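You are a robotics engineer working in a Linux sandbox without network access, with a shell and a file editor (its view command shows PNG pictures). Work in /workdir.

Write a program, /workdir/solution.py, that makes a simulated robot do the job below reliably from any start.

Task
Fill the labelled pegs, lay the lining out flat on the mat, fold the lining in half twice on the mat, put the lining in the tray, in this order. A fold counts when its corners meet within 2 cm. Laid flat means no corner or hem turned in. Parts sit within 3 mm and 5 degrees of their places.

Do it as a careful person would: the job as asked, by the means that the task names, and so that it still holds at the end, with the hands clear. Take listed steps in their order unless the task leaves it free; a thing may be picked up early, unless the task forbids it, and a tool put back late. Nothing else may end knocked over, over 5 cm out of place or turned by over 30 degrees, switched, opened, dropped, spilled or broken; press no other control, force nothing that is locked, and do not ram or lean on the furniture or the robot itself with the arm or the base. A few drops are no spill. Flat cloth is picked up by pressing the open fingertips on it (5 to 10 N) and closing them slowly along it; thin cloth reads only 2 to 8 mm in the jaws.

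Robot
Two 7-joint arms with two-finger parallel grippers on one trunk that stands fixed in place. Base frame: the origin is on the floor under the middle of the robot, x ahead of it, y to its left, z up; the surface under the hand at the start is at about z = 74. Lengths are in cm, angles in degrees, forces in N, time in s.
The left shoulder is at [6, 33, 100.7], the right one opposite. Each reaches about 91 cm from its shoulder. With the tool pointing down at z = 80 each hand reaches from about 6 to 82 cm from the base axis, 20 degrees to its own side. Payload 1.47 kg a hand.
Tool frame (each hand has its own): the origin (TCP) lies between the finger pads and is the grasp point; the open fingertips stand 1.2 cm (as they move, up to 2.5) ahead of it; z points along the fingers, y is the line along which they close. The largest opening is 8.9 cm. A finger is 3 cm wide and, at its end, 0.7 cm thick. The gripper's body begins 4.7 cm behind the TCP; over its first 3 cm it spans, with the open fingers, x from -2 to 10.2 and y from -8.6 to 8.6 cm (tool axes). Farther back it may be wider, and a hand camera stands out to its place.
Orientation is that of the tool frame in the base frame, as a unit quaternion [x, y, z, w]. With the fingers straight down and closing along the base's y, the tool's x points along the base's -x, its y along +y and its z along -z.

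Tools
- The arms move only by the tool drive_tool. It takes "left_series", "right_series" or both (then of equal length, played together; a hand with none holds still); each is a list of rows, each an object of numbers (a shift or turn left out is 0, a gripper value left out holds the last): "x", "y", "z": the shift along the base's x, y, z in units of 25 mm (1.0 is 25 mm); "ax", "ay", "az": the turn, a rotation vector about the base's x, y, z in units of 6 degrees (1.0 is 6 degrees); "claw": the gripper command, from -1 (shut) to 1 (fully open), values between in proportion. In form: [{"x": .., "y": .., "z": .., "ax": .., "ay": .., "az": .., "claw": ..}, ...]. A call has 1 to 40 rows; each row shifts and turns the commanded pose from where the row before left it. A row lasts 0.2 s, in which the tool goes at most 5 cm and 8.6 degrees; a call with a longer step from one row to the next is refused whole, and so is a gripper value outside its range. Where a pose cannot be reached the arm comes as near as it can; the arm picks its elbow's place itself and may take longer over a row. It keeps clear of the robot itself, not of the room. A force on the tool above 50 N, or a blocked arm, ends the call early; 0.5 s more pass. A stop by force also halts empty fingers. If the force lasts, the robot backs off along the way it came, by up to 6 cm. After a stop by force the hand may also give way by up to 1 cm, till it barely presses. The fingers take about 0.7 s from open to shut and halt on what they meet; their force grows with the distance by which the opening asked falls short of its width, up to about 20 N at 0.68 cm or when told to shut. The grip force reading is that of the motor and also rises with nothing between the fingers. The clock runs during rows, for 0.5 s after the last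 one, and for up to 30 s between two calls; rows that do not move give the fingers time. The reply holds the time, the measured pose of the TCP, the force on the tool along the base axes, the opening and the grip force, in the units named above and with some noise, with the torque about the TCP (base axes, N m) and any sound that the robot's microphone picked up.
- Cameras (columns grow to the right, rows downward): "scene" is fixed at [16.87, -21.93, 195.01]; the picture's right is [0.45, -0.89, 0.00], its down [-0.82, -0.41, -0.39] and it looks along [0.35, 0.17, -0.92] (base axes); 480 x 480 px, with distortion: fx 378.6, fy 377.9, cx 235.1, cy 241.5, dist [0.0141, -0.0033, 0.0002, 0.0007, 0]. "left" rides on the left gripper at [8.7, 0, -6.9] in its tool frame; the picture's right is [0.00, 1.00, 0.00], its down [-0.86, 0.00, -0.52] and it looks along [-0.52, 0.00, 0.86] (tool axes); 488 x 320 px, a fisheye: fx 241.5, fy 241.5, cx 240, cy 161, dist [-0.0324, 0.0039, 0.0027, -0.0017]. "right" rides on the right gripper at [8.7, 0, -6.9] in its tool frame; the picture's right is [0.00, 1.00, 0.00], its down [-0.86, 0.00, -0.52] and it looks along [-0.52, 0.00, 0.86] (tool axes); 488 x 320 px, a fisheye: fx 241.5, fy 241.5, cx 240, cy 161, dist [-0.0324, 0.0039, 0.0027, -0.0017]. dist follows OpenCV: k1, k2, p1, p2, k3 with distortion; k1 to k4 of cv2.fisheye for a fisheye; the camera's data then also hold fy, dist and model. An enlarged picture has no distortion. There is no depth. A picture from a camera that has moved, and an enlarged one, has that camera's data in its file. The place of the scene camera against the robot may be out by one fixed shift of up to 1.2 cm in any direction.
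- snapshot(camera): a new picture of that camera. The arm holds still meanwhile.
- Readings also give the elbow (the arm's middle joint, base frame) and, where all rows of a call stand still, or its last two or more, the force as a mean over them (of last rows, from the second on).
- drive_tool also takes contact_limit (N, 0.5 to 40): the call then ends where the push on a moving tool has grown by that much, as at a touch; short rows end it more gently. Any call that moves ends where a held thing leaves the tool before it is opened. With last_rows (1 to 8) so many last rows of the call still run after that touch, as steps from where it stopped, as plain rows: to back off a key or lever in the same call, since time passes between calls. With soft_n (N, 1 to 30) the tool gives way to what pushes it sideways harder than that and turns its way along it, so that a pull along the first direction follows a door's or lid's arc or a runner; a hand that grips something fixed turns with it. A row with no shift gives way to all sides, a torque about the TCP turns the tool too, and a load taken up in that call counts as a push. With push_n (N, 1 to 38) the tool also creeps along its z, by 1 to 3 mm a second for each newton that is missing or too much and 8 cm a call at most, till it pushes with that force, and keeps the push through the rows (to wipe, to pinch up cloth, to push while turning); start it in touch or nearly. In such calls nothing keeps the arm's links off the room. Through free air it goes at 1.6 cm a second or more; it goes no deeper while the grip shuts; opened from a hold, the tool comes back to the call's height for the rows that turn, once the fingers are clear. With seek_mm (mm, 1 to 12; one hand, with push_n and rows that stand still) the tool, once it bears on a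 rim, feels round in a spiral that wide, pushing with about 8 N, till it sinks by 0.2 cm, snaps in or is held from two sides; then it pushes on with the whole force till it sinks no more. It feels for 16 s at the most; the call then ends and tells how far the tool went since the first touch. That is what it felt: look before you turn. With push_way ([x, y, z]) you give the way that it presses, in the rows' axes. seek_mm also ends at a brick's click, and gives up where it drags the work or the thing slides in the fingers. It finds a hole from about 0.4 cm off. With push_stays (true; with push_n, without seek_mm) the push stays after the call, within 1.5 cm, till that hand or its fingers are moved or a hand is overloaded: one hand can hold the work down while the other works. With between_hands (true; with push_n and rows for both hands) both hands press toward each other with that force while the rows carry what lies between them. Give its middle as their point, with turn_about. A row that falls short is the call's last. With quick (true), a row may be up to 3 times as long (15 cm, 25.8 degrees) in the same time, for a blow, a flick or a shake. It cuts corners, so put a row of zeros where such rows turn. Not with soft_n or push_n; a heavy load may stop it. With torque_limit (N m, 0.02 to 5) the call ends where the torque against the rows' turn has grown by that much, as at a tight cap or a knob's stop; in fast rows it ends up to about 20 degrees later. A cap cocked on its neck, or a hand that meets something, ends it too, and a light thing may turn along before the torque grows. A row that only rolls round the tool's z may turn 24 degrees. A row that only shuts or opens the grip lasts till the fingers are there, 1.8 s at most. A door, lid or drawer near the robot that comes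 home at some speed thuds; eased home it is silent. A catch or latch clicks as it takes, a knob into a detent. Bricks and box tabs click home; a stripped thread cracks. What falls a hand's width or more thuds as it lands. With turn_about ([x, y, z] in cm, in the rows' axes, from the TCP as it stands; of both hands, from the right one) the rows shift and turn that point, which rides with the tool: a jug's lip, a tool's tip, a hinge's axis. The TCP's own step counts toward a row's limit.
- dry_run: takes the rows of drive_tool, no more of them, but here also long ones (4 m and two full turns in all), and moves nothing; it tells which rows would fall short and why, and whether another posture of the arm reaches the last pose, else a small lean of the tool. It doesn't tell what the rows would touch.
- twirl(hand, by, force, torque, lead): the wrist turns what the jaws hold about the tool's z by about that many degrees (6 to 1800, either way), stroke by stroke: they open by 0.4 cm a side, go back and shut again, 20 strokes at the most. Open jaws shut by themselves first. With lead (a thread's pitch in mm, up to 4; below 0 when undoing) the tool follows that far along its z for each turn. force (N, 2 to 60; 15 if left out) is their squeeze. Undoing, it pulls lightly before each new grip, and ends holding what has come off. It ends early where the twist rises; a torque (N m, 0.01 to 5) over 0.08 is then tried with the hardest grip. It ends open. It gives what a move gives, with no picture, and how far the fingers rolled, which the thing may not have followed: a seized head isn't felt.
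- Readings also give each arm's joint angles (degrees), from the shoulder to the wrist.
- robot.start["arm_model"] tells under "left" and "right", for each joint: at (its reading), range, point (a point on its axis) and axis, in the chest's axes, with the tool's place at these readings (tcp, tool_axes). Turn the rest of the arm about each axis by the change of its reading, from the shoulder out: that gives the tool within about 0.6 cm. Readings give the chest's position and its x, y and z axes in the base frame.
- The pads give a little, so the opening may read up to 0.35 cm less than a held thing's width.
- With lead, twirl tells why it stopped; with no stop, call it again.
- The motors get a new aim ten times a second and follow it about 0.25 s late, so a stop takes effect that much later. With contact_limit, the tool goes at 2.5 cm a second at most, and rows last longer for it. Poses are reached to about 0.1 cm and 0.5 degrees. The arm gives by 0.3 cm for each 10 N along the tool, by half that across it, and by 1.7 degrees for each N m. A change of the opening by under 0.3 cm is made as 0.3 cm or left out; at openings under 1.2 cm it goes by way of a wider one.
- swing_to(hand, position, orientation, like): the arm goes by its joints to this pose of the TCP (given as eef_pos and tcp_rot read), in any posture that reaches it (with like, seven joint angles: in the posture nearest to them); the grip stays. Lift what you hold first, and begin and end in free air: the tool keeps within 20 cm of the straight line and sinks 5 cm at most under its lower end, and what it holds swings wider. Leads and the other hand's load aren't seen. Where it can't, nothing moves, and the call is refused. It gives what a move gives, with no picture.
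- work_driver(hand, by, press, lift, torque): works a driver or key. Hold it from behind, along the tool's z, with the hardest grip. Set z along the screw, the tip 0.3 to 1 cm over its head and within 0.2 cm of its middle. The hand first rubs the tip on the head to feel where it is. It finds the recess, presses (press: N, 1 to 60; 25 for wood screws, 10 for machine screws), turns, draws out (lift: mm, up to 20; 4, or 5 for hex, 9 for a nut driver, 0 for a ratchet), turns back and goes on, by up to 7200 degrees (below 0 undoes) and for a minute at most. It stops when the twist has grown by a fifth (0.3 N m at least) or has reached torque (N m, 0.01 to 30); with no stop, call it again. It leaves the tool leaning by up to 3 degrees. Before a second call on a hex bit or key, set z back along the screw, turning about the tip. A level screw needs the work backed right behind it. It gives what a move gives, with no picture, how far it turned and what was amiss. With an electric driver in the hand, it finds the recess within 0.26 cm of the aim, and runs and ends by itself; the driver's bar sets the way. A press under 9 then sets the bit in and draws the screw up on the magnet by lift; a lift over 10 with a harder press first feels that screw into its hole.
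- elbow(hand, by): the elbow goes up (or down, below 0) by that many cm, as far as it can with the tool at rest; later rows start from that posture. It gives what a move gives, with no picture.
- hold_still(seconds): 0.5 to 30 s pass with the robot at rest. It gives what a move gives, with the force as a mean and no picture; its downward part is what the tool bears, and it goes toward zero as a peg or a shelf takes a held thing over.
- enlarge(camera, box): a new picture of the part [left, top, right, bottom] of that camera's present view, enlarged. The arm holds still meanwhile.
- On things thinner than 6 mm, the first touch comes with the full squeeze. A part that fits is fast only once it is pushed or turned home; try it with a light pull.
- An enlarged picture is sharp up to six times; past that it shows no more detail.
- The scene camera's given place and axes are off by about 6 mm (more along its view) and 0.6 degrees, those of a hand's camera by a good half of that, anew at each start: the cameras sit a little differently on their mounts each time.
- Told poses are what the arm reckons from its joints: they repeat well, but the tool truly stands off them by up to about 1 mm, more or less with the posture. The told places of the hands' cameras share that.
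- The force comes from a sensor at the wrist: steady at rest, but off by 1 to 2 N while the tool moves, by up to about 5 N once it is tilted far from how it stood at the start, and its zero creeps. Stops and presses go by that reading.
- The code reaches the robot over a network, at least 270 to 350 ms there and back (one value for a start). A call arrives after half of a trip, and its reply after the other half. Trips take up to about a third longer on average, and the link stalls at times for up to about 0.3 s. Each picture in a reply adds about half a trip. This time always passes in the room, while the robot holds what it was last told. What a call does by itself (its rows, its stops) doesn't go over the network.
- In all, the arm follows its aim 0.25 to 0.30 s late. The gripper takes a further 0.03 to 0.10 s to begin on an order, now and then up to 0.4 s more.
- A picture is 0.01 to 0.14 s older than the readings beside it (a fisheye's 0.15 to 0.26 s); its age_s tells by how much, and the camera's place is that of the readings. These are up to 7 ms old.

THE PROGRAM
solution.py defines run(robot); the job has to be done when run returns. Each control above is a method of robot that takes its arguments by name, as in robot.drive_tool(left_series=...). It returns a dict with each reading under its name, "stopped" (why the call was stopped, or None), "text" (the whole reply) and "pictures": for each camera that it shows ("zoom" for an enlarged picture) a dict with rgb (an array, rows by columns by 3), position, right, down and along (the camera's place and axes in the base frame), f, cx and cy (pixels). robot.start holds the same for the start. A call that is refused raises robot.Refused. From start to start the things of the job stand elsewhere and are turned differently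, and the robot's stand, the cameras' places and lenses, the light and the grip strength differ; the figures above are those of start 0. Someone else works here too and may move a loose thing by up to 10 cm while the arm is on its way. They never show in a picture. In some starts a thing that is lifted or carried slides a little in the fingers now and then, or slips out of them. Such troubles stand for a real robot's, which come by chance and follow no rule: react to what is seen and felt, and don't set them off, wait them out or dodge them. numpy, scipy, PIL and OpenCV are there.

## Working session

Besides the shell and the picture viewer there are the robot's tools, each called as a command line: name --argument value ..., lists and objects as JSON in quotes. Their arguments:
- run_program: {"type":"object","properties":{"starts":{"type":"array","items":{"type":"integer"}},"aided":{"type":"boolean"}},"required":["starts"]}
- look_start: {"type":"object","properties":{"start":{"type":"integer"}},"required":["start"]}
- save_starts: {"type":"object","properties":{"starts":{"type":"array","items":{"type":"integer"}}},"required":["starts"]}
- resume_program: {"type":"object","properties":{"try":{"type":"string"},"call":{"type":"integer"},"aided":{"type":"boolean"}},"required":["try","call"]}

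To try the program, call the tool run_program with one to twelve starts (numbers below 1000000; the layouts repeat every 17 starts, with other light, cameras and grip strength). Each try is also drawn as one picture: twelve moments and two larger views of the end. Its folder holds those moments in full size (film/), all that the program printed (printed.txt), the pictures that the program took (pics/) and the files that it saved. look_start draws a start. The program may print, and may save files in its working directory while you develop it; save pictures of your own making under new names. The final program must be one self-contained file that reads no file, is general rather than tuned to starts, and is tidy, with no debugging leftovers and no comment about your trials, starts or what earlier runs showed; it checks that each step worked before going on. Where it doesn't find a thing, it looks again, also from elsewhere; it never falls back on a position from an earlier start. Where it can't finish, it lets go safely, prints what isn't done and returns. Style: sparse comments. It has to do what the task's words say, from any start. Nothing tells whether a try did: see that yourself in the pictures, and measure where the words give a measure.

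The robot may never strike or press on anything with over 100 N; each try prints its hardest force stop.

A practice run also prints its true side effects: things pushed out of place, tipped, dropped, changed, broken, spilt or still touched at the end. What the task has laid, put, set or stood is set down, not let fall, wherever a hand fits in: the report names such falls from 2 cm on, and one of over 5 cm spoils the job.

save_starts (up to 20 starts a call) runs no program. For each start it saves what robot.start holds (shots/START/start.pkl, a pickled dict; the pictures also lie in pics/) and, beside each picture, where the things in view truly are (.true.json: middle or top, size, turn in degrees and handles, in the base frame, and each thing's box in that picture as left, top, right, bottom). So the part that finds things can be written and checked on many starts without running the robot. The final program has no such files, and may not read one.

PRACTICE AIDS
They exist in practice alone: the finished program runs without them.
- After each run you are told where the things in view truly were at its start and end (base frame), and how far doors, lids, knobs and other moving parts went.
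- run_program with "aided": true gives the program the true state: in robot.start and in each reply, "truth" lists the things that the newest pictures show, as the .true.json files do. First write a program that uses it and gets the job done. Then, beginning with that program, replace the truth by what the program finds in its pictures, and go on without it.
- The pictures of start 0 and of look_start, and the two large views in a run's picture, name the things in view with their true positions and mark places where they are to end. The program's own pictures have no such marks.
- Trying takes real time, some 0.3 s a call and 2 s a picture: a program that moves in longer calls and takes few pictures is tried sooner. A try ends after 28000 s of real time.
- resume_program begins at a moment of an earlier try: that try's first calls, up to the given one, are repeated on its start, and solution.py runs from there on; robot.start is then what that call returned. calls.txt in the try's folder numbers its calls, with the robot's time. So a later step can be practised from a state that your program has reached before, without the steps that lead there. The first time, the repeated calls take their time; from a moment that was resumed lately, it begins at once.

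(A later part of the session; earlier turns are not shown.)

```bash
cd /workdir/dev; cat p1_core.py p2_clothsee.py
```

```text
"""Fill the tray's pegs, lay the lining flat, fold it twice and put it in the tray.

Lengths are in cm and angles in degrees, in the base frame. A hand's pose is
[x, y, z, yaw, lean x, lean y]: the lean is the way in which the fingers tilt from straight down.
"""
import cv2
import numpy as np
from scipy import ndimage, optimize
from scipy.spatial.transform import Rotation

HANDS = ("left", "right")
OTHER = {"left": "right", "right": "left"}
SIDE = {"left": 1.0, "right": -1.0}
SHOULDER = {"left": np.array([6.0, 33.0, 100.7]), "right": np.array([6.0, -33.0, 100.7])}
DOWN = np.diag([-1.0, 1.0, -1.0])
FULL_OPEN = 8.9
TABLE = 74.0


class Failed(Exception):
    """A step that could not be done."""


def heading(angle):
    return np.array([np.cos(np.radians(angle)), np.sin(np.radians(angle))])


def bearing(v):
    return float(np.degrees(np.arctan2(v[1], v[0])))


def wrap(angle, period=360.0):
    return (angle + period / 2) % period - period / 2


def length(v):
    return float(np.linalg.norm(v))


def unit(v):
    return np.asarray(v, float) / max(length(v), 1e-9)


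def left_of(v):
    return np.array([-v[1], v[0]])


def pose(xy, z, yaw=0.0, lean=(0.0, 0.0)):
    return np.array([xy[0], xy[1], z, yaw, lean[0], lean[1]], float)


def raised(p, dz):
    return p + [0, 0, dz, 0, 0, 0]


def axes_of(p):
    tilt = Rotation.from_rotvec([p[5], -p[4], 0.0], degrees=True)
    return (tilt * Rotation.from_euler("z", p[3], degrees=True)).as_matrix() @ DOWN


def middle_yaw(hand, xy):
    """The yaw at which the wrist's last joint is in the middle of its range."""
    return bearing(np.asarray(xy)[:2] - SHOULDER[hand][:2]) + 180.0 * SIDE[hand]


def yaw_choices(hand, xy, yaw, period=180.0, span=170.0):
    mid = middle_yaw(hand, xy)
    base = mid + wrap(yaw - mid, period)
    return [base + k * period for k in range(-4, 5) if abs(base + k * period - mid) <= span]


def spare_reach(hand, p):
    """By how much the arm could stretch farther at this pose."""
    along = axes_of(p)[:, 2]
    v = p[:3] - 24.7 * along - SHOULDER[hand]
    axial = float(v @ along)
    return 64.6 - float(np.hypot(axial, length(v - axial * along) - 7.6))


def reaches(hand, p, spare=1.0):
    wrist = p[:3] - 24.7 * axes_of(p)[:, 2] - SHOULDER[hand]
    return spare_reach(hand, p) > spare and length(wrist) > 16.5


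def gap_to_line(points, start, end):
    share = np.clip((points - start) @ (end - start) / max(length(end - start) ** 2, 1e-9), 0, 1)
    return np.linalg.norm(points - start - np.multiply.outer(share, end - start), axis=-1)


def claw_of(width):
    return float(np.clip(2 * width / FULL_OPEN - 1, -1, 1))


class Arms:
    """The robot's two arms, moved by poses."""

    def __init__(self, robot):
        self.robot = robot
        self.reading = robot.start
        self.holding = {}  # for each hand on a corner, its yaw less the way in which that corner opens
        self.squint = 0.0  # how far to the side the right camera sees what is between the fingers

    def call(self, name, **args):
        try:
            reply = getattr(self.robot, name)(**args)
        except self.robot.Refused as refusal:
            raise Failed(f"the robot refused {name}: {refusal}") from None
        if "left_eef_pos" in reply:
            self.reading = reply
        return reply

    def at(self, hand):
        place = np.array(self.reading[hand + "_eef_pos"], float)
        axes = Rotation.from_quat(self.reading[hand + "_tcp_rot"]).as_matrix()
        along = axes[:, 2]
        lean = unit(along[:2]) * np.degrees(np.arctan2(length(along[:2]), -along[2]))
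        level = Rotation.from_rotvec([-lean[1], lean[0], 0.0], degrees=True).as_matrix() @ axes @ DOWN
        guess = middle_yaw(hand, place) + SIDE[hand] * self.reading[hand + "_joint angles"][6]
        return pose(place, place[2], guess + wrap(bearing(level[:, 0]) - guess), lean)

    def width(self, hand):
        return float(self.reading[hand + "_grip_width"])

    def force(self, hand):
        return np.array(self.reading.get(hand + "_mean force", self.reading[hand + "_wrist_force"]), float)

    def rows(self, stops, step=4.5, turn=8.0, widths=None):
        """Rows that take the hands through these stops, each a dict of hand and pose."""
        now = {hand: self.at(hand) for stop in stops for hand in stop}
        series = {hand: [] for hand in now}
        for stop in stops:
            spans = {hand: stop.get(hand, now[hand]) - now[hand] for hand in now}
            count = max(max(length(d[:3]) / step, length(d[3:]) / turn) for d in spans.values())
            count = max(1, int(np.ceil(count)))
            for hand, span in spans.items():
                for _ in range(count):
                    after = now[hand] + span / count
                    spin = Rotation.from_matrix(axes_of(after) @ axes_of(now[hand]).T).as_rotvec(degrees=True)
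                    values = np.r_[span[:3] / count / 2.5, spin / 6.0]
                    series[hand].append(dict(zip(("x", "y", "z", "ax", "ay", "az"), map(float, values))))
                    now[hand] = after
        for hand, width in (widths or {}).items():
            series[hand][0]["claw"] = claw_of(width)
        return series

    def play(self, series, **options):
        count = len(next(iter(series.values())))
        for first in range(0, count, 40):
            part = {hand + "_series": rows[first:first + 40] for hand, rows in series.items()}
            reply = self.call("drive_tool", **part, **options)
            if reply["stopped"]:
                break
        return reply

    def go(self, *stops, step=4.5, turn=8.0, widths=None, **options):
        return self.play(self.rows(stops, step, turn, widths), **options)

    def move(self, hand, *poses, width=None, **options):
        return self.go(*({hand: p} for p in poses), widths=None if width is None else {hand: width}, **options)

    def grip(self, widths, count=1, **options):
        """Take the jaws to these widths, evenly over so many rows."""
        series = {hand: [{"claw": claw_of(w)} for w in np.linspace(self.width(hand), width, count + 1)[1:]] + [{}]
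                  for hand, width in widths.items()}
        return self.play(series, **options)

    def snap(self, camera, box=None):
        if box is None:
            picture = dict(self.call("snapshot", camera=camera)["pictures"][camera])
        else:
            picture = dict(self.call("enlarge", camera=camera, box=box)["pictures"]["zoom"])
        picture["image"] = balanced(picture["rgb"])[0]
        return picture

    def lift(self, hands, by, **options):
        return self.go({hand: raised(self.at(hand), by) for hand in hands}, **options)

    def is_at(self, hand, p):
        return length(self.at(hand)[:3] - p[:3]) < 0.6 and length(self.at(hand)[3:] - p[3:]) < 4


# ---------------------------------------------------------------- pictures

def frame_of(picture):
    return np.array([picture["right"], picture["down"], picture["along"]], float)


def project(picture, points):
    """Pixels of points in the base frame."""
    local = (np.asarray(points, float) - picture["position"]) @ frame_of(picture).T
    radius = np.maximum(np.hypot(local[..., 0], local[..., 1]), 1e-9)
    if picture.get("model") == "fisheye":
        angle = np.minimum(np.arctan2(radius, local[..., 2]), 1.5)
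        scale = angle * np.polyval(np.r_[picture["dist"][::-1], 1.0], angle ** 2) / radius
    else:
        scale = 1.0 / np.maximum(local[..., 2], 1e-3)
    return local[..., :2] * scale[..., None] * [picture["f"], picture.get("fy", picture["f"])] + [
        picture["cx"], picture["cy"]]


def rays(picture, pixels):
    """Unit directions in the base frame through these pixels."""
    flat = (np.asarray(pixels, float) - [picture["cx"], picture["cy"]]) / [
        picture["f"], picture.get("fy", picture["f"])]
    radius = np.maximum(np.linalg.norm(flat, axis=-1, keepdims=True), 1e-9)
    angle = np.arctan(radius)
    if picture.get("model") == "fisheye":
        angle = radius
        for _ in range(8):
            angle = radius / np.polyval(np.r_[picture["dist"][::-1], 1.0], angle ** 2)
    return np.concatenate([flat / radius * np.sin(angle), np.cos(angle)], -1) @ frame_of(picture)


def on_level(picture, pixels, z):
    way = rays(picture, pixels)
    return picture["position"] + way * (z - picture["position"][2]) / np.minimum(way[..., 2:], -1e-3)


MAT_COLOUR = np.array([72.0, 105.0, 91.0])


def balanced(rgb, gain=None):
    """The picture with each channel scaled so that the green mat has its usual colour, and that scale."""
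    image = rgb.astype(np.float32)
    if gain is None:
        hsv = cv2.cvtColor(image / 255, cv2.COLOR_RGB2HSV)
        mat = (hsv[..., 0] > 85) & (hsv[..., 0] < 200) & (hsv[..., 1] > 0.15) & (hsv[..., 2] > 0.15)
        gain = MAT_COLOUR / np.median(image[mat], axis=0) if mat.mean() > 0.02 else np.ones(3)
    return image * np.asarray(gain, np.float32), gain


def hsv_of(image):
    return cv2.cvtColor(np.maximum(image, 0).astype(np.float32) / 255, cv2.COLOR_RGB2HSV).transpose(2, 0, 1)


# ---------------------------------------------------------------- seeing the lining

SPACING = 0.2
SQUARE = np.array([[-1, -1], [1, -1], [1, 1], [-1, 1]])


def clear_of_gripper(picture):
    """The part of a hand camera's picture that the open gripper and the lens's rim leave free."""
    rows, cols = np.mgrid[:picture["rgb"].shape[0], :picture["rgb"].shape[1]]
    if picture.get("model") != "fisheye":
        return rows >= 0
    inside = (np.hypot(cols - 243.5, rows - 160) < 236) & (rows > 0)
    return inside & ((rows < 192) | ((abs(cols - 243.5) < 72) & (rows < 290)))


def lining_mask(image):
    hue, sat, val = hsv_of(cv2.GaussianBlur(image, (0, 0), 0.7))
    yellow = (hue > 36) & (hue < 75) & (val > 0.05)
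    sure = cv2.morphologyEx((yellow & (sat > 0.56) & (val > 0.16)).astype(np.uint8), cv2.MORPH_OPEN, np.ones((3, 3)))
    likely = yellow & (sat > 0.30) & ((hue > 41) | (sat > 0.5))
    labels, _ = ndimage.label(likely)
    counts = np.bincount(labels[sure > 0], minlength=2)
    counts[0] = 0
    if counts.max() < 40:
        return np.zeros(image.shape[:2], bool)
    mask = cv2.morphologyEx((labels == counts.argmax()).astype(np.uint8), cv2.MORPH_CLOSE, np.ones((3, 3)))
    return ndimage.binary_fill_holes(mask)


def resampled(ring):
    ring = np.vstack([ring, ring[:1]])
    run = np.r_[0, np.cumsum(np.linalg.norm(np.diff(ring, axis=0), axis=1))]
    marks = np.arange(0, run[-1], SPACING)
    return np.stack([np.interp(marks, run, ring[:, k]) for k in (0, 1)], 1)


class Outline:
    """The lining's outline in one picture, on the level of the table, counter-clockwise."""

    def __init__(self, picture):
        self.picture = picture
        self.mask = lining_mask(picture["image"])
        if not self.mask.any():
            raise Failed("the lining is not in view")
        fine = cv2.resize(cv2.GaussianBlur(self.mask.astype(np.float32), (0, 0), 0.6), None, fx=3, fy=3) > 0.5
        ring = max(cv2.findContours(fine.astype(np.uint8), cv2.RETR_EXTERNAL, cv2.CHAIN_APPROX_NONE)[0], key=len)
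        self.pixels = ndimage.gaussian_filter1d((ring[:, 0] - 1) / 3.0, 1.5, axis=0, mode="wrap")
        points = np.clip(on_level(picture, self.pixels, TABLE + 0.2)[:, :2], -150, 200)
        if cv2.contourArea(points.astype(np.float32), oriented=True) < 0:
            points = points[::-1]
        self.points = resampled(points)
        free = ndimage.binary_erosion(clear_of_gripper(picture), iterations=2)
        spots = self.pixel_of(self.points)
        self.seen = free[spots[:, 1], spots[:, 0]]
        moments = cv2.moments(self.points.astype(np.float32))
        self.area = moments["m00"]
        self.middle = np.array([moments["m10"], moments["m01"]]) / max(self.area, 1e-6)
        self.axes = heading(wrap(box_round(self.points)[1], 90) + np.array([0, 90])).T

    def pixel_of(self, points):
        spots = project(self.picture, np.c_[points, np.full(len(points), TABLE + 0.2)])
        return np.clip(np.round(spots), 0, np.array(self.mask.shape[::-1]) - 1).astype(int)

    def depth(self, xy):
        """How far inside the outline this place lies."""
        return cv2.pointPolygonTest(self.points.astype(np.float32), (float(xy[0]), float(xy[1])), True)

    def stretch(self, index, start, end):
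        """The outline's points from so many cm after this point to so many."""
        steps = np.arange(round(start / SPACING), round(end / SPACING) + 1)
        return self.points[(index + steps) % len(self.points)]

    def corners(self):
        """Pointed places: dicts of tip, inward direction, opening angle and how crooked their sides are."""
        shift = round(2.0 / SPACING)
        ahead = np.roll(self.points, -shift, 0) - self.points
        behind = self.points - np.roll(self.points, shift, 0)
        turn = np.degrees(np.arctan2(behind[:, 0] * ahead[:, 1] - behind[:, 1] * ahead[:, 0], (ahead * behind).sum(1)))
        peaks = (turn == ndimage.maximum_filter1d(turn, 2 * shift + 1, mode="wrap")) & (turn > 28) & self.seen
        return [self.corner(index, 0.8, 3.5) for index in np.flatnonzero(peaks)]

    def corner(self, index, start, end):
        """The corner at this point, from lines through the outline so many cm to either side of it."""
        tip, lines, crooked = self.points[index], [], 0.0
        for part in (self.stretch(index, start, end), self.stretch(index, -end, -start)):
            mean = part.mean(0)
            way = np.linalg.svd(part - mean, full_matrices=False)[2][0]
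            lines.append((mean, way if way @ (mean - tip) > 0 else -way))
            crooked = max(crooked, float(np.std((part - mean) @ left_of(way))))
        (a, u), (b, v) = lines
        meet = a + u * np.linalg.lstsq(np.c_[u, -v], b - a, rcond=None)[0][0]
        return dict(tip=meet if length(meet - tip) < 0.6 else tip, meet=meet, inward=unit(u + v), sides=(u, v),
                    crooked=crooked, angle=float(np.degrees(np.arccos(np.clip(u @ v, -1, 1)))),
                    blunt=np.linalg.norm(self.points - meet, axis=1).min(),
                    runs=(self.straight(index, 1, a, u), self.straight(index, -1, b, v)))

    def outermost(self):
        """The indices of the four outermost points, counter-clockwise from the near right one."""
        return (self.points @ (SQUARE @ self.axes).T).argmax(0)

    def spans(self, axis):
        """The size along this axis of the outline's box, near both ends of the other axis and in its middle."""
        along, across = ((self.points - self.middle) @ self.axes[[axis, 1 - axis]].T).T
        return np.array([np.ptp(along[abs(across - mark) < 0.6]) for mark in (across.min() + 3, 0, across.max() - 3)])

    def straight(self, index, sense, point, way):
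        """For how many cm the outline follows this line."""
        part = self.stretch(index, 0, 12) if sense > 0 else self.stretch(index, -12, 0)[::-1]
        off = abs((part - point) @ left_of(way))[4:] > 0.3 + 0.02 * np.arange(len(part) - 4) * SPACING
        return (4 + (off.argmax() if off.any() else len(off))) * SPACING
```

```bash
cd /workdir/dev; cat p5_spread.py
```

```text
# ---------------------------------------------------------------- handling the lining

LONG, SHORT = 39.6, 32.4
TOUCH, BRINK = TABLE + 2.4, 22.0
TENT, ALONG, INSIDE = 4.2, 4.3, 1.6
TIP = 2.3
SPREAD, CURLED, ROUNDS = 0.65, 0.55, 60


def find_board(arms, edge=np.inf):
    """The middle of the board's right end, and the way to its left end, which may overhang the table's edge."""
    for view in (REST["left"], pose([40, 38], 104, 20, [-16, 0])):
        picture = look_from(arms, "left", view)
        plan = Plan(picture, under(picture), 26, TABLE + 0.8, 0.2)
        plan.near &= (plan.grid[..., 0] > 23) & (plan.grid[..., 1] < edge - 1.5)
        for points in plan.blobs("wood", 90):
            middle, yaw, long, short = box_round(points)
            yaw = 90 + wrap(yaw - 90, 180)
            if long < 27 and (long > 21 or points[:, 1].max() > edge - 2) and abs(short - 7.5) < 1.5:
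                return middle - long / 2 * heading(yaw), yaw
    raise Failed("the board is not in view")


def slide_board(arms, board, goal):
    """Take the board by its long edges and slide it to this place of its right end and this yaw."""
    grasp, release = (pose(end + 8 * heading(yaw), TABLE + 1.75, yaw) for end, yaw in (board, goal))
    arms.move("left", raised(grasp, 8), raised(grasp, 2), width=FULL_OPEN)
    arms.move("left", grasp, step=0.5, contact_limit=4)
    if arms.at("left")[2] < grasp[2] + 0.45:
        arms.grip({"left": 6.8}, 3)
        arms.move("left", raised(release, 0.2), step=1.5)
        arms.grip({"left": FULL_OPEN}, 2)
    arms.lift(["left"], 9)


def move_board(arms, goal, edge=np.inf):
    for _ in range(4):
        board = find_board(arms, edge)
        log('board', board, goal)
        if length(board[0] - goal[0]) < 2 and abs(board[1] - goal[1]) < 10:
            return
        slide_board(arms, board, goal)
    raise Failed("the board does not slide to its place")


def in_reach(hand, p):
    """This pose, with the fingers leaning outwards as far as the reach calls for."""
    way = unit(p[:2] - SHOULDER[hand][:2])
    leans = (p + np.r_[0, 0, 0, 0, angle * way] for angle in range(0, 50, 5))
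    return next((q for q in leans if spare_reach(hand, q) > 2.5), p)


def tips_at(xy, z, way, lean, side=1):
    """The pose with the fingertips at this point, closing along `way` and leaning along it."""
    p = pose(xy, z, bearing(way) + 90 * side, lean * way)
    p[:3] -= TIP * axes_of(p)[:, 2]
    return p


def look_down(arms, hand, xy, z, turned=False):
    """A picture from a camera straight over this place, with the hand as usual or turned half round."""
    mid = middle_yaw(hand, xy)
    yaw = 180.0 * SIDE[hand] if turned else float(np.clip(360 * round(mid / 360), mid - 168, mid + 168))
    view = pose(xy + 6.5 * heading(yaw), z, yaw, -16 * heading(yaw))
    arms.go({hand: view, **parked(arms, [hand])}, widths={hand: FULL_OPEN})
    return arms.snap(hand)


def see(arms, hand, xy, z=112, turned=False):
    return Outline(look_down(arms, hand, np.asarray(xy), z, turned))


def closer(arms, hand, outline):
    """The same outline from an enlarged picture, if that holds all of it."""
    if not outline.seen.all():
        return outline
    low, high = outline.pixels.min(0) - 14, outline.pixels.max(0) + 14
    sharper = Outline(arms.snap(hand, [int(v) for v in np.clip(np.r_[low, high], 0, [487, 319, 487, 319])]))
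    return sharper if sharper.seen.all() else outline


def survey(arms, home):
    untwist(arms)
    for hand, shift in (("right", [0, 0]), ("left", [5, 30]), ("right", [0, -34])):
        picture = look_down(arms, hand, home + shift, 112)
        if lining_mask(picture["image"]).any():
            break
    outline = Outline(picture)
    if length(outline.middle - home) > 14 or not outline.seen.all():
        xy = np.clip(outline.middle, [36, -42], [52, 36])
        hand = "left" if xy[1] > 0 else "right"
        outline = see(arms, hand, xy, 104 if xy[0] > 44 else 112)
    return closer(arms, hand, outline)


def claw_rows(start, end, count, shift=(0, 0)):
    return [dict(claw=claw_of(width), x=shift[0] / count / 2.5, y=shift[1] / count / 2.5)
            for width in np.linspace(start, end, count + 1)[1:]]


def land(arms, spots, width):
    """Bring the fingertips to just over these spots."""
    high = {hand: in_reach(hand, raised(spot, np.clip(arms.at(hand)[2] - spot[2], 3, 14))) for hand, spot in spots.items()}
    if any(not arms.is_at(hand, rest) for hand, rest in parked(arms, spots).items()):
        arms.go(parked(arms, spots))
    arms.go(high, {hand: raised(spot, 2.5) for hand, spot in spots.items()}, widths=dict.fromkeys(spots, width))
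    if not all(arms.is_at(hand, raised(spot, 2.5)) for hand, spot in spots.items()):
        raise Failed("the lining is out of reach")
    arms.go({hand: raised(spot, 0.5) for hand, spot in spots.items()}, step=0.5, contact_limit=8)


def check_hold(arms):
    if any(arms.width(hand) < 0.08 for hand in arms.holding):
        raise Failed("the lining is not in the fingers")


def pinch(arms, spots, push=8, width=TENT):
    """Raise a pleat under each hand; the hands close in as far as the pleats shorten the lining between them."""
    land(arms, spots, width)
    series = {}
    for hand, spot in spots.items():
        jaws, towards = heading(spot[3] + 90), unit(spots.get(OTHER[hand], spot)[:2] - spot[:2])
        series[hand] = [{}] * 3 + claw_rows(width, 0, 5, (jaws @ towards) * jaws * width / 2) + [{}]
    arms.play(series, push_n=push)
    arms.lift(spots, 3, step=1.5)
    rep(arms, 'pinched', spots)
    check_hold(arms)


def unpinch(arms, outward, lean=0.0):
    """Lay the short ends outwards, then open the fingers on the mat, which pulls the pleats out."""
    stops, series = [{}, {}, {}], {}
    for hand, out in outward.items():
        here = arms.at(hand)
        for stop, (back, z, tilt) in zip(stops, [(0, 5, lean), (3, 0.9, lean), (2.5, 0.6, 0)]):
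            stop[hand] = pose(here[:2] - back * out, TOUCH + z, here[3], tilt * out)
        series[hand] = [{}] * 4 + claw_rows(0.3, TENT + 0.4, 7, 4.8 * out) + [{}]
        del arms.holding[hand]
    arms.go(*stops, step=1.2)
    rep(arms, 'touched', outward)
    arms.play(series, push_n=5)
    arms.lift(outward, 7)
    rep(arms, 'released', [])


def tip_ways(arms, hands):
    """For each of these hands, the way along its jaws on which the tip of its corner lies."""
    jaws = {hand: heading(arms.at(hand)[3] + 90) for hand in hands}
    return {hand: -way * np.sign(way @ heading(arms.at(hand)[3] - arms.holding[hand])) for hand, way in jaws.items()}


def bear(arms, *stops, step=3.0):
    """Move hands that hold the lining."""
    stops = [{hand: in_reach(hand, p) for hand, p in stop.items()} for stop in stops]
    arms.go(*stops, step=step)
    check_hold(arms)
    if any(length(arms.at(hand)[:3] - p[:3]) > 3 for hand, p in stops[-1].items()):
        raise Failed("the lining cannot be carried there")


def put_down(arms, home):
    """Lower whatever part of the lining the hands hold to the mat and let go of it."""
    hands = list(arms.holding)
    arms.holding.clear()
    if hands:
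        low = {hand: pose(np.clip(arms.at(hand)[:2], home - [12, 17], home + [12, 42]), TOUCH + 3, arms.at(hand)[3])
               for hand in hands}
        arms.go(low, step=3)
        arms.grip(dict.fromkeys(hands, TENT))
    arms.go({hand: raised(arms.at(hand), max(0.0, 90 - arms.at(hand)[2])) for hand in HANDS})


# ---------------------------------------------------------------- laying the lining flat

def at_corner(arms, hand, corner, towards, facing):
    """The pose that pinches one hem near the corner, such that the hand can turn the corner to `facing`."""
    u, v = sorted(corner["sides"], key=lambda side: -side @ towards)
    xy = corner["tip"] + ALONG * u + INSIDE * unit(v - (v @ u) * u)
    turn = wrap(facing - bearing(corner["inward"]))
    yaw = min(yaw_choices(hand, xy, bearing(u) + 90, span=186), key=lambda y: abs(y + turn - 80 * SIDE[hand]))
    yaw = float(np.clip(yaw, middle_yaw(hand, xy) - 172, middle_yaw(hand, xy) + 172))
    arms.holding[hand] = yaw + turn - facing
    return pose(xy, TOUCH, yaw)


def flaw(corner):
    """How unlike a plain, flat corner of the lining this one is."""
    runs = min(max(corner["runs"]), 7) + min(*corner["runs"], 5)
    return abs(corner["angle"] - 88) + 100 * corner["crooked"] + 4 * (12 - runs)


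def better_side(corner, outline):
    """The corner's straighter side, or the one that seems the longer where both are straight."""
    if min(corner["runs"]) < 9:
        return corner["sides"][int(np.argmax(corner["runs"]))]
    return max(corner["sides"], key=lambda side: ((outline.points - corner["tip"]) @ side).max())


def is_free(arms, hand, xy):
    """Whether this hand can get at this place, clear of the table's edge, the leaflet and the other hand."""
    return (xy[0] > BRINK + 2.5 and (xy[0] < FAR_LIMIT - 2 or xy[1] > 27) and reaches(hand, pose(xy, TOUCH + 3), 2)
            and length(xy - arms.at(OTHER[hand])[:2]) > 20 * (OTHER[hand] in arms.holding))


def free_corners(arms, hand, home, outline):
    return [corner for corner in outline.corners()
            if corner["tip"][1] > home[1] - 23 and is_free(arms, hand, corner["tip"] + 3 * corner["inward"])]


def abreast(arms, middle, gap, z, splay=0):
    """The hands side by side; the held corners face each other, turned away from the robot by `splay`."""
    return {hand: pose(middle + [0, SIDE[hand] * gap / 2], z, arms.holding[hand] - SIDE[hand] * (90 - splay))
            for hand in HANDS}


def tauten(arms, middle, z, splay=0):
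    """Lift the lining, draw the hands apart until it is taut and return their distance."""
    gap = length(arms.at("left")[:3] - arms.at("right")[:3]) - 1.5
    bear(arms, {hand: raised(arms.at(hand), 6) for hand in HANDS}, abreast(arms, middle, gap, z, splay))
    apart = abreast(arms, middle, 50, z, splay)
    arms.go({hand: np.r_[apart[hand][:4], arms.at(hand)[4:]] for hand in HANDS}, step=0.5, contact_limit=3)
    check_hold(arms)
    rep(arms, 'taut')
    return length(arms.at("left")[:3] - arms.at("right")[:3]) - 0.5


def lay_by_hem(arms, home, gap, drop):
    """Let the lining hang from the hem between the hands, draw it out towards the robot and let go."""
    top = TOUCH + drop - INSIDE

    def stop(x, z):
        return abreast(arms, home + [x, 0], gap, z, 45)

    bear(arms, stop(15, top + 2))
    bear(arms, stop(13, top - 1), stop(1, (top + TOUCH) / 2), stop(-9, TOUCH + 6), stop(-12, TOUCH + 5), step=2.5)
    unpinch(arms, tip_ways(arms, HANDS))


def trail(arms, home):
    """Let the lining hang from the left hand and lay it down as a rope."""
    here, yaw = arms.at("left"), arms.holding["left"] - 90
    bear(arms, {"left": pose(here[:2] * 0.6 + [17, 10], 106, here[3] * 0.6 + yaw * 0.4)},
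         {"left": pose([43, 12], 127, yaw, [12, -8])}, {"left": pose(home + [2, -10], 126, yaw, [18, -28])}, step=4)
    bear(arms, {"left": pose(home + [3, 18], 103, yaw, [5, -5])}, {"left": pose(home + [3, 42], 82, yaw)}, step=3.5)


def fetch(arms, home, outline):
    """Lift the lining by its middle, which undoes folds, and lower it on the free part of the mat."""
    tray, hand = find_tray(arms), "left" if outline.middle[1] > home[1] else "right"
    grid = outline.middle + np.mgrid[-20:21:2, -20:21:2].reshape(2, -1).T
    spots = [xy for xy in grid if outline.depth(xy) > 2 and is_free(arms, hand, xy)
             and tray.level(xy + 3.5 * SQUARE).max() < DECK]
    if not spots:
        raise Failed("the lining is out of reach")
    spot = pose(max(spots, key=outline.depth), TOUCH, 90 * SIDE[hand])
    arms.holding[hand] = 0
    pinch(arms, {hand: spot})
    bear(arms, {hand: raised(spot, 24)}, {hand: pose(home + [0, 10], TOUCH + 16, spot[3])})
    put_down(arms, home)


def open_out(arms, home, outline, missed):
    """From any state: the rope's tail is a corner, and the stretched diagonal lays the next corner bare."""
    corners = [corner for corner in free_corners(arms, "left", home, outline)
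               if all(length(corner["tip"] - tip) > 2.5 for tip in missed)]
    if not corners or outline.area > 0.88 * np.prod(box_round(outline.points)[2:]):
        return fetch(arms, home, outline)
    corner = min(corners, key=lambda c: flaw(c) + c["tip"][0] / 3)
    log('corner', short(corner), round(flaw(corner)))
    missed.append(corner["tip"])
    pinch(arms, {"left": at_corner(arms, "left", corner, better_side(corner, outline), -90)})
    missed.clear()
    trail(arms, home)
    rep(arms, 'trailed', ['left'])
    held, corners = arms.at("left")[:2], free_corners(arms, "right", home, see(arms, "right", home + [2, 2], 104))
    if not corners:
        raise Failed("the lining's tail is out of reach")
    corner = max(corners, key=lambda c: length(c["tip"] - held) - flaw(c) / 8)
    log('tail', short(corner), round(flaw(corner)))
    pinch(arms, {"right": at_corner(arms, "right", corner, corner["sides"][int(np.argmax(corner["runs"]))], 90)})
    gap = tauten(arms, home + [-10, 6], 104)
    for _ in range(2):
        log('gap', round(gap, 1))
        middle = home + [0, gap / 2 - 16]
        bear(arms, abreast(arms, middle + [-12, 0], gap, 104), abreast(arms, middle + [9, 0], gap, 82),
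             abreast(arms, middle + [13, 0], gap, TOUCH + 4), step=2.5)
        unpinch(arms, tip_ways(arms, ["left"]))
        held, outline = arms.at("right")[:2], see(arms, "left", home + [0, 12], 104)
        corners = [c for c in free_corners(arms, "left", home, outline)
                   if 24 < length(c["tip"] - held) < 40 and c["tip"][0] < held[0] - 10]
        for c in corners: log('  ', short(c), round(flaw(c)), round(length(c['tip'] - held), 1))
        rep(arms, 'triangle', []); log('area', round(outline.area / LONG / SHORT, 2))
        if not corners or outline.area > SPREAD * LONG * SHORT:
            return unpinch(arms, tip_ways(arms, ["right"]))
        corner = min(corners, key=lambda c: flaw(c) - length(c["tip"] - held))
        pinch(arms, {"left": at_corner(arms, "left", corner, held - corner["tip"], -45)})
        gap = tauten(arms, home + [4, 2], 104, 45)
        if gap < LONG - 3:
            break
    log('hem gap', round(gap, 1))
    lay_by_hem(arms, home, gap, SHORT if length(corner["tip"] - held) > SHORT - 1 else LONG)


def sides_of(corners):
    return np.linalg.norm(corners - np.roll(corners, -1, 0), axis=1)


def is_plain(corner):
    return corner["blunt"] < 0.8 and abs(corner["angle"] - 90) < 13 and corner["crooked"] < 0.15


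class Sheet:
    """How a spread lining differs from a flat one. Its corners run counter-clockwise from the near right one."""

    def __init__(self, outline):
        self.outline = outline
        self.slant = bearing(outline.axes[0])
        indices = outline.outermost()
        corners = [outline.corner(index, 2.6, 7) for index in indices]
        self.points = outline.points[indices]
        self.plain = np.array([is_plain(corner) for corner in corners])
        boxed = [(outline.stretch(index, -12, 12) @ outline.axes.T * signs).max(0) * signs @ outline.axes
                 for index, signs in zip(indices, SQUARE)]
        self.tips = np.where(self.plain[:, None], [corner["tip"] for corner in corners], boxed)
        sides = sides_of(self.tips)
        deep, wide = sides[[0, 2]].max() - SHORT, sides[[1, 3]].max() - SHORT
        self.lengthwise = deep > 1.8 > wide
        self.seems_lengthwise = wide < 1.8 and (deep > 1.8 or abs(wide) < abs(deep))
        scale = np.clip(np.max(sides / [SHORT, LONG, SHORT, LONG]), 0.98, 1.02)
        self.lack = [SHORT, LONG, SHORT, LONG] - sides / scale
        self.share = outline.area / (LONG * SHORT * scale ** 2)
        skew = length(self.tips[2] - self.tips[0]) - length(self.tips[3] - self.tips[1])
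        dent = -min(outline.depth(xy) for a, b in zip(self.tips, np.roll(self.tips, 1, 0)) for xy in np.linspace(a, b, 12)[2:-2])
        self.full = self.lack.max() < 1.1 and self.share > 0.95 and abs(skew) < 2.2 and dent < 0.9
        log('  share', round(self.share, 3), 'lack', self.lack, 'skew', round(skew, 1), 'hem', round(dent, 1), 'spread',
            [f"{'+' if p else '-'}{c['blunt']:.1f}/{c['angle']:.0f}/{c['crooked']:.2f}" for c, p in zip(corners, self.plain)], round(self.slant))

    def inside(self, k, along, deep):
        """The place so far from this corner along its near or far hem, and so far inside that hem."""
        return self.tips[k] + along * unit(self.tips[3 - k] - self.tips[k]) + deep * unit(self.tips[k ^ 1] - self.tips[k])

    def comb_spots(self):
        """Two places along the far hem for the hands to take, if it is long enough."""
        spots = {}
        for hand, k in (("left", 2), ("right", 1)):
            places = [self.inside(k, along, 4.9) for along in range(4, 12)]
            spots[hand] = next((xy for xy in places if self.outline.depth(xy) > 3.2), places[-1])
        return spots if length(spots["left"] - spots["right"]) > 21 and spots["left"][0] > BRINK + 10 else None


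def comb(arms, home, sheet):
    """Take the lining by a pleat along its far hem and draw it up over the table's edge."""
    yaw = bearing(sheet.tips[2] - sheet.tips[1])
    arms.holding = dict.fromkeys(HANDS, 0)
    pinch(arms, {hand: pose(xy, TOUCH, yaw + 180 * SIDE[hand]) for hand, xy in sheet.comb_spots().items()})
    gap = length(arms.at("left")[:2] - arms.at("right")[:2])

    def stop(x, z, lean=0):
        return {hand: pose([x, home[1] + SIDE[hand] * gap / 2], z, 90 + 180 * SIDE[hand], [-lean, 0]) for hand in HANDS}

    top = 112 if sheet.seems_lengthwise else 106
    bear(arms, {hand: raised(arms.at(hand), 12) for hand in HANDS}, stop(36, top), stop(BRINK - 2.4, top, 15))
    rep(arms, 'hang')
    bear(arms, stop(BRINK - 2.4, 90, 15))
    rep(arms, 'low'); log(*[arms.reading[h + k] for h in HANDS for k in ('_elbow', '_joint angles')])
    bear(arms, stop(28, 86, 15), stop(40, 83), stop(home[0] + SHORT / 2 - 7, TOUCH + 5), step=2)
    rep(arms, 'drawn')
    unpinch(arms, dict.fromkeys(HANDS, heading(0)), 25)


def drag(arms, first, *stops, width=0, push=4):
    """Press on the lining with the fingertips at the first stop and slide it along through the others."""
    land(arms, first, width)
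    level = [{hand: np.r_[p[:2], arms.at(hand)[2], p[3:]] for hand, p in stop.items()} for stop in stops]
    arms.play({hand: [{}] * 8 + rows + [{}] for hand, rows in arms.rows(level, 1.2, 5.5).items()}, push_n=push)
    rep(arms, 'dragged', first)
    arms.lift(first, 6)


def flanking(left, right):
    return {"left": pose(left, TOUCH, 90), "right": pose(right, TOUCH, -90)}


def turn(arms, home, sheet, by):
    """Press near two opposite corners and turn the lining by this angle, clear of the leaflet and the tray."""
    outline, first = sheet.outline, 90 - by / 2
    line = outline.middle + np.outer(np.linspace(-19, 19, 77), heading(first))
    line = [xy for xy in line if outline.depth(xy) > 2.2 and xy[0] > BRINK + 2.5]
    if len(line) < 50:
        raise Failed("the lining is too narrow to be turned")
    middle, radius = (line[0] + line[-1]) / 2, length(line[-1] - line[0]) / 2
    path = [(middle, 0)]
    for angle in np.linspace(0, by, 10):
        x, y = ((outline.points - middle) @ [heading(angle), heading(angle + 90)]).T
        ahead = min(home[0] - (x.min() + x.max()) / 2, FAR_LIMIT - 1.5 - x.max())
        path.append(([max(ahead, BRINK + 2.5 + radius * abs(heading(first + angle)[0])),
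                      home[1] + max(-(y.min() + y.max()) / 2, -22.5 - y.min())], angle))
    log('turn', round(radius, 1), middle, round(by))
    drag(arms, *({hand: pose(centre + SIDE[hand] * radius * heading(first + angle), TOUCH,
                             first + angle - 90 + 90 * SIDE[hand]) for hand in HANDS} for centre, angle in path))


def stretch(arms, home, sheet):
    """Press on the two corners that lie too close together by the most, and draw them to their places."""
    corners, wanted = sheet.tips, home + SQUARE * [SHORT / 2, LONG / 2]
    pairs = [pair for pair in ((2, 0), (3, 1), (2, 1), (3, 0)) if corners[pair, 0].min() > BRINK + 0.6] or [(2, 1)]
    pair = max(pairs, key=lambda p: length(wanted[p[0]] - wanted[p[1]]) - length(corners[p[0]] - corners[p[1]]))
    spots = [sheet.inside(k, 2.2, 1.3) + sheet.points[k] - corners[k] for k in pair]
    shifts = [wanted[k] - corners[k] + 0.4 * unit(wanted[k] - wanted[other]) for k, other in (pair, pair[::-1])]
    log('pair', pair)
    drag(arms, *(flanking(*np.maximum(xy, [BRINK + 2.4, -np.inf])) for xy in (spots, np.add(spots, shifts))))


def wipe(arms, home, sheet):
    """Slide the near hem over the table's edge and draw it back, which opens corners that are turned under."""
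    near = np.array([sheet.inside(k, 6, 12) for k in (3, 0)])
    far = np.array([sheet.inside(k, 4, 3) for k in (2, 1)])
    shift = np.array([BRINK + 2.5, home[1]]) - [near[:, 0].min(), near[:, 1].mean()]
    drag(arms, flanking(*near), flanking(*(near + shift)))
    drag(arms, flanking(*(far + shift)), flanking(*(far - far.mean(0) + home + [SHORT / 2 - 3, 0])))


def yaw_across(hand, tip, way):
    """The yaw at which the jaws close along this way, with the camera towards the middle of the mat."""
    return min(yaw_choices(hand, tip, bearing(way) + 90, span=176), key=lambda y: abs(tip[0] - 9 * heading(y)[0] - 40))


def brush(arms, sheet, k):
    """Brush outwards just over this corner, which opens a flap, while the other hand holds the lining down."""
    hand, tip, way = "right" if k < 2 else "left", sheet.tips[k], unit(SQUARE[k] @ sheet.outline.axes)
    yaw = yaw_across(hand, tip, way)

    def stop(back):
        p = tips_at(tip - back * way, TABLE, way, 10)
        return np.r_[p[:3], yaw, p[4:]]

    anchor = tip - 33 * way
    land(arms, {hand: stop(2 * abs(sheet.outline.depth(tip)) + 3.5),
                OTHER[hand]: pose(anchor, TOUCH, min(yaw_choices(OTHER[hand], anchor, yaw), key=abs))}, 0)
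    arms.play({OTHER[hand]: [{}] * 8}, push_n=4, push_stays=True)
    arms.move(hand, raised(stop(0.5), 0.45), raised(stop(-1.5), 0.35), step=0.6)
    rep(arms, 'brushed')
    arms.lift(HANDS, 6)


def uncurl(arms, hand, corner, inset, squeeze):
    """Stroke a corner that curls up flat, and bend it the other way with a small pleat that is opened again."""
    tip, way = corner["meet"], corner["inward"]
    yaw = yaw_across(hand, tip, way)
    land(arms, {hand: pose(tip + 6 * way, TOUCH, yaw)}, 2.5)
    arms.move(hand, pose(tip + inset * way, TOUCH + 0.4, yaw), step=0.6)
    rep(arms, 'stroked', [hand])
    arms.play({hand: [{}] * 7 + claw_rows(2.5, 2.5 - squeeze, 2) + [{}] * 3}, push_n=6)
    rep(arms, 'pleated', [hand]); arms.call('enlarge', camera=hand, box=[170, 110, 320, 240])
    arms.play({hand: claw_rows(2.5 - squeeze, 3, 3) + [{}] * 2}, push_n=6)
    arms.lift([hand], 5)
    rep(arms, 'uncurled', [hand])


def settle_corners(arms, sheet):
    """Look at each corner from straight above, where one that curls up looks blunt, and uncurl it."""
    for k in (0, 1, 3, 2):
        hand = "right" if k < 2 else "left"
        for attempt in ((2.35, 0.9), (2.1, 1.2), (2.7, 1.2), None):
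            outline = see(arms, hand, sheet.tips[k], 93, k in (1, 2))
            corner = outline.corner(np.linalg.norm(outline.points - sheet.tips[k], axis=1).argmin(), 2.6, 7)
            rep(arms, 'CLOSE', []); log('  close', k, f"{corner['blunt']:.2f}/{corner['angle']:.0f}/{corner['crooked']:.2f}", corner['meet'], attempt)
            if attempt is None or not CURLED < corner["blunt"] < 2:
                break
            uncurl(arms, hand, corner, *attempt)
        sheet.plain[k] = is_plain(corner)


def remedy(sheet, done):
    """The next step, given the steps that were done since the lining was last opened out."""
    marks = [k for k, step in enumerate(done) if step in ("comb", "wipe", "turn")]
    last, recent = (done[marks[-1]], done[marks[-1]:]) if marks else (None, done)
    nearly, may_comb = sheet.share > 0.9, sheet.comb_spots() is not None
    if sheet.share < SPREAD - 0.08 * bool(marks) or len(done) > 26 or done.count("trouble") > 2:
        return "open"
    if abs(sheet.slant) > 22 and "align" not in recent:
        return "align"
    if "comb" not in done and not nearly and "stretch" not in done:
        return "comb" if may_comb else "turn" if len(marks) < 3 else "open"
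    if sheet.lengthwise or (sheet.seems_lengthwise and last != "turn"):
        return "turn"
    if done[-2:] == ["turn", "turn"] and sheet.share < 0.8 and may_comb:
        return "comb"
    if not sheet.full and recent.count("stretch") < (4 if nearly else 3):
        return "stretch"
    for k in np.flatnonzero(~sheet.plain):
        if nearly and k not in recent:
            return k
    if nearly and not sheet.plain[[0, 3]].all() and last != "wipe":
        return "wipe"
    return "comb" if last == "turn" and may_comb and sheet.plain[[1, 2]].any() else "turn"


def lay_flat(arms, home):
    done, missed = [], []
    for _ in range(ROUNDS):
        try:
            outline = survey(arms, home)
            rep(arms, 'LOOK', [])
            sheet = Sheet(outline)
            if sheet.full and sheet.plain.all():
                settle_corners(arms, sheet)
                if sheet.plain.all():
                    return
            step = remedy(sheet, done)
            log('STEP', step, [arms.reading[h + '_joint angles'] for h in HANDS])
            done = [] if step == "open" else done + [step]
            if step == "open":
                open_out(arms, home, outline, missed)
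            elif step == "align":
                turn(arms, home, sheet, -sheet.slant)
            elif step == "turn":
                turn(arms, home, sheet, max(-96, -90 - sheet.slant))
            elif step in range(4):
                brush(arms, sheet, step)
            else:
                dict(comb=comb, stretch=stretch, wipe=wipe)[step](arms, home, sheet)
        except Failed as trouble:
            log('TROUBLE', trouble)
            done.append("trouble")
            put_down(arms, home)
    raise Failed("the lining does not lie flat")
```

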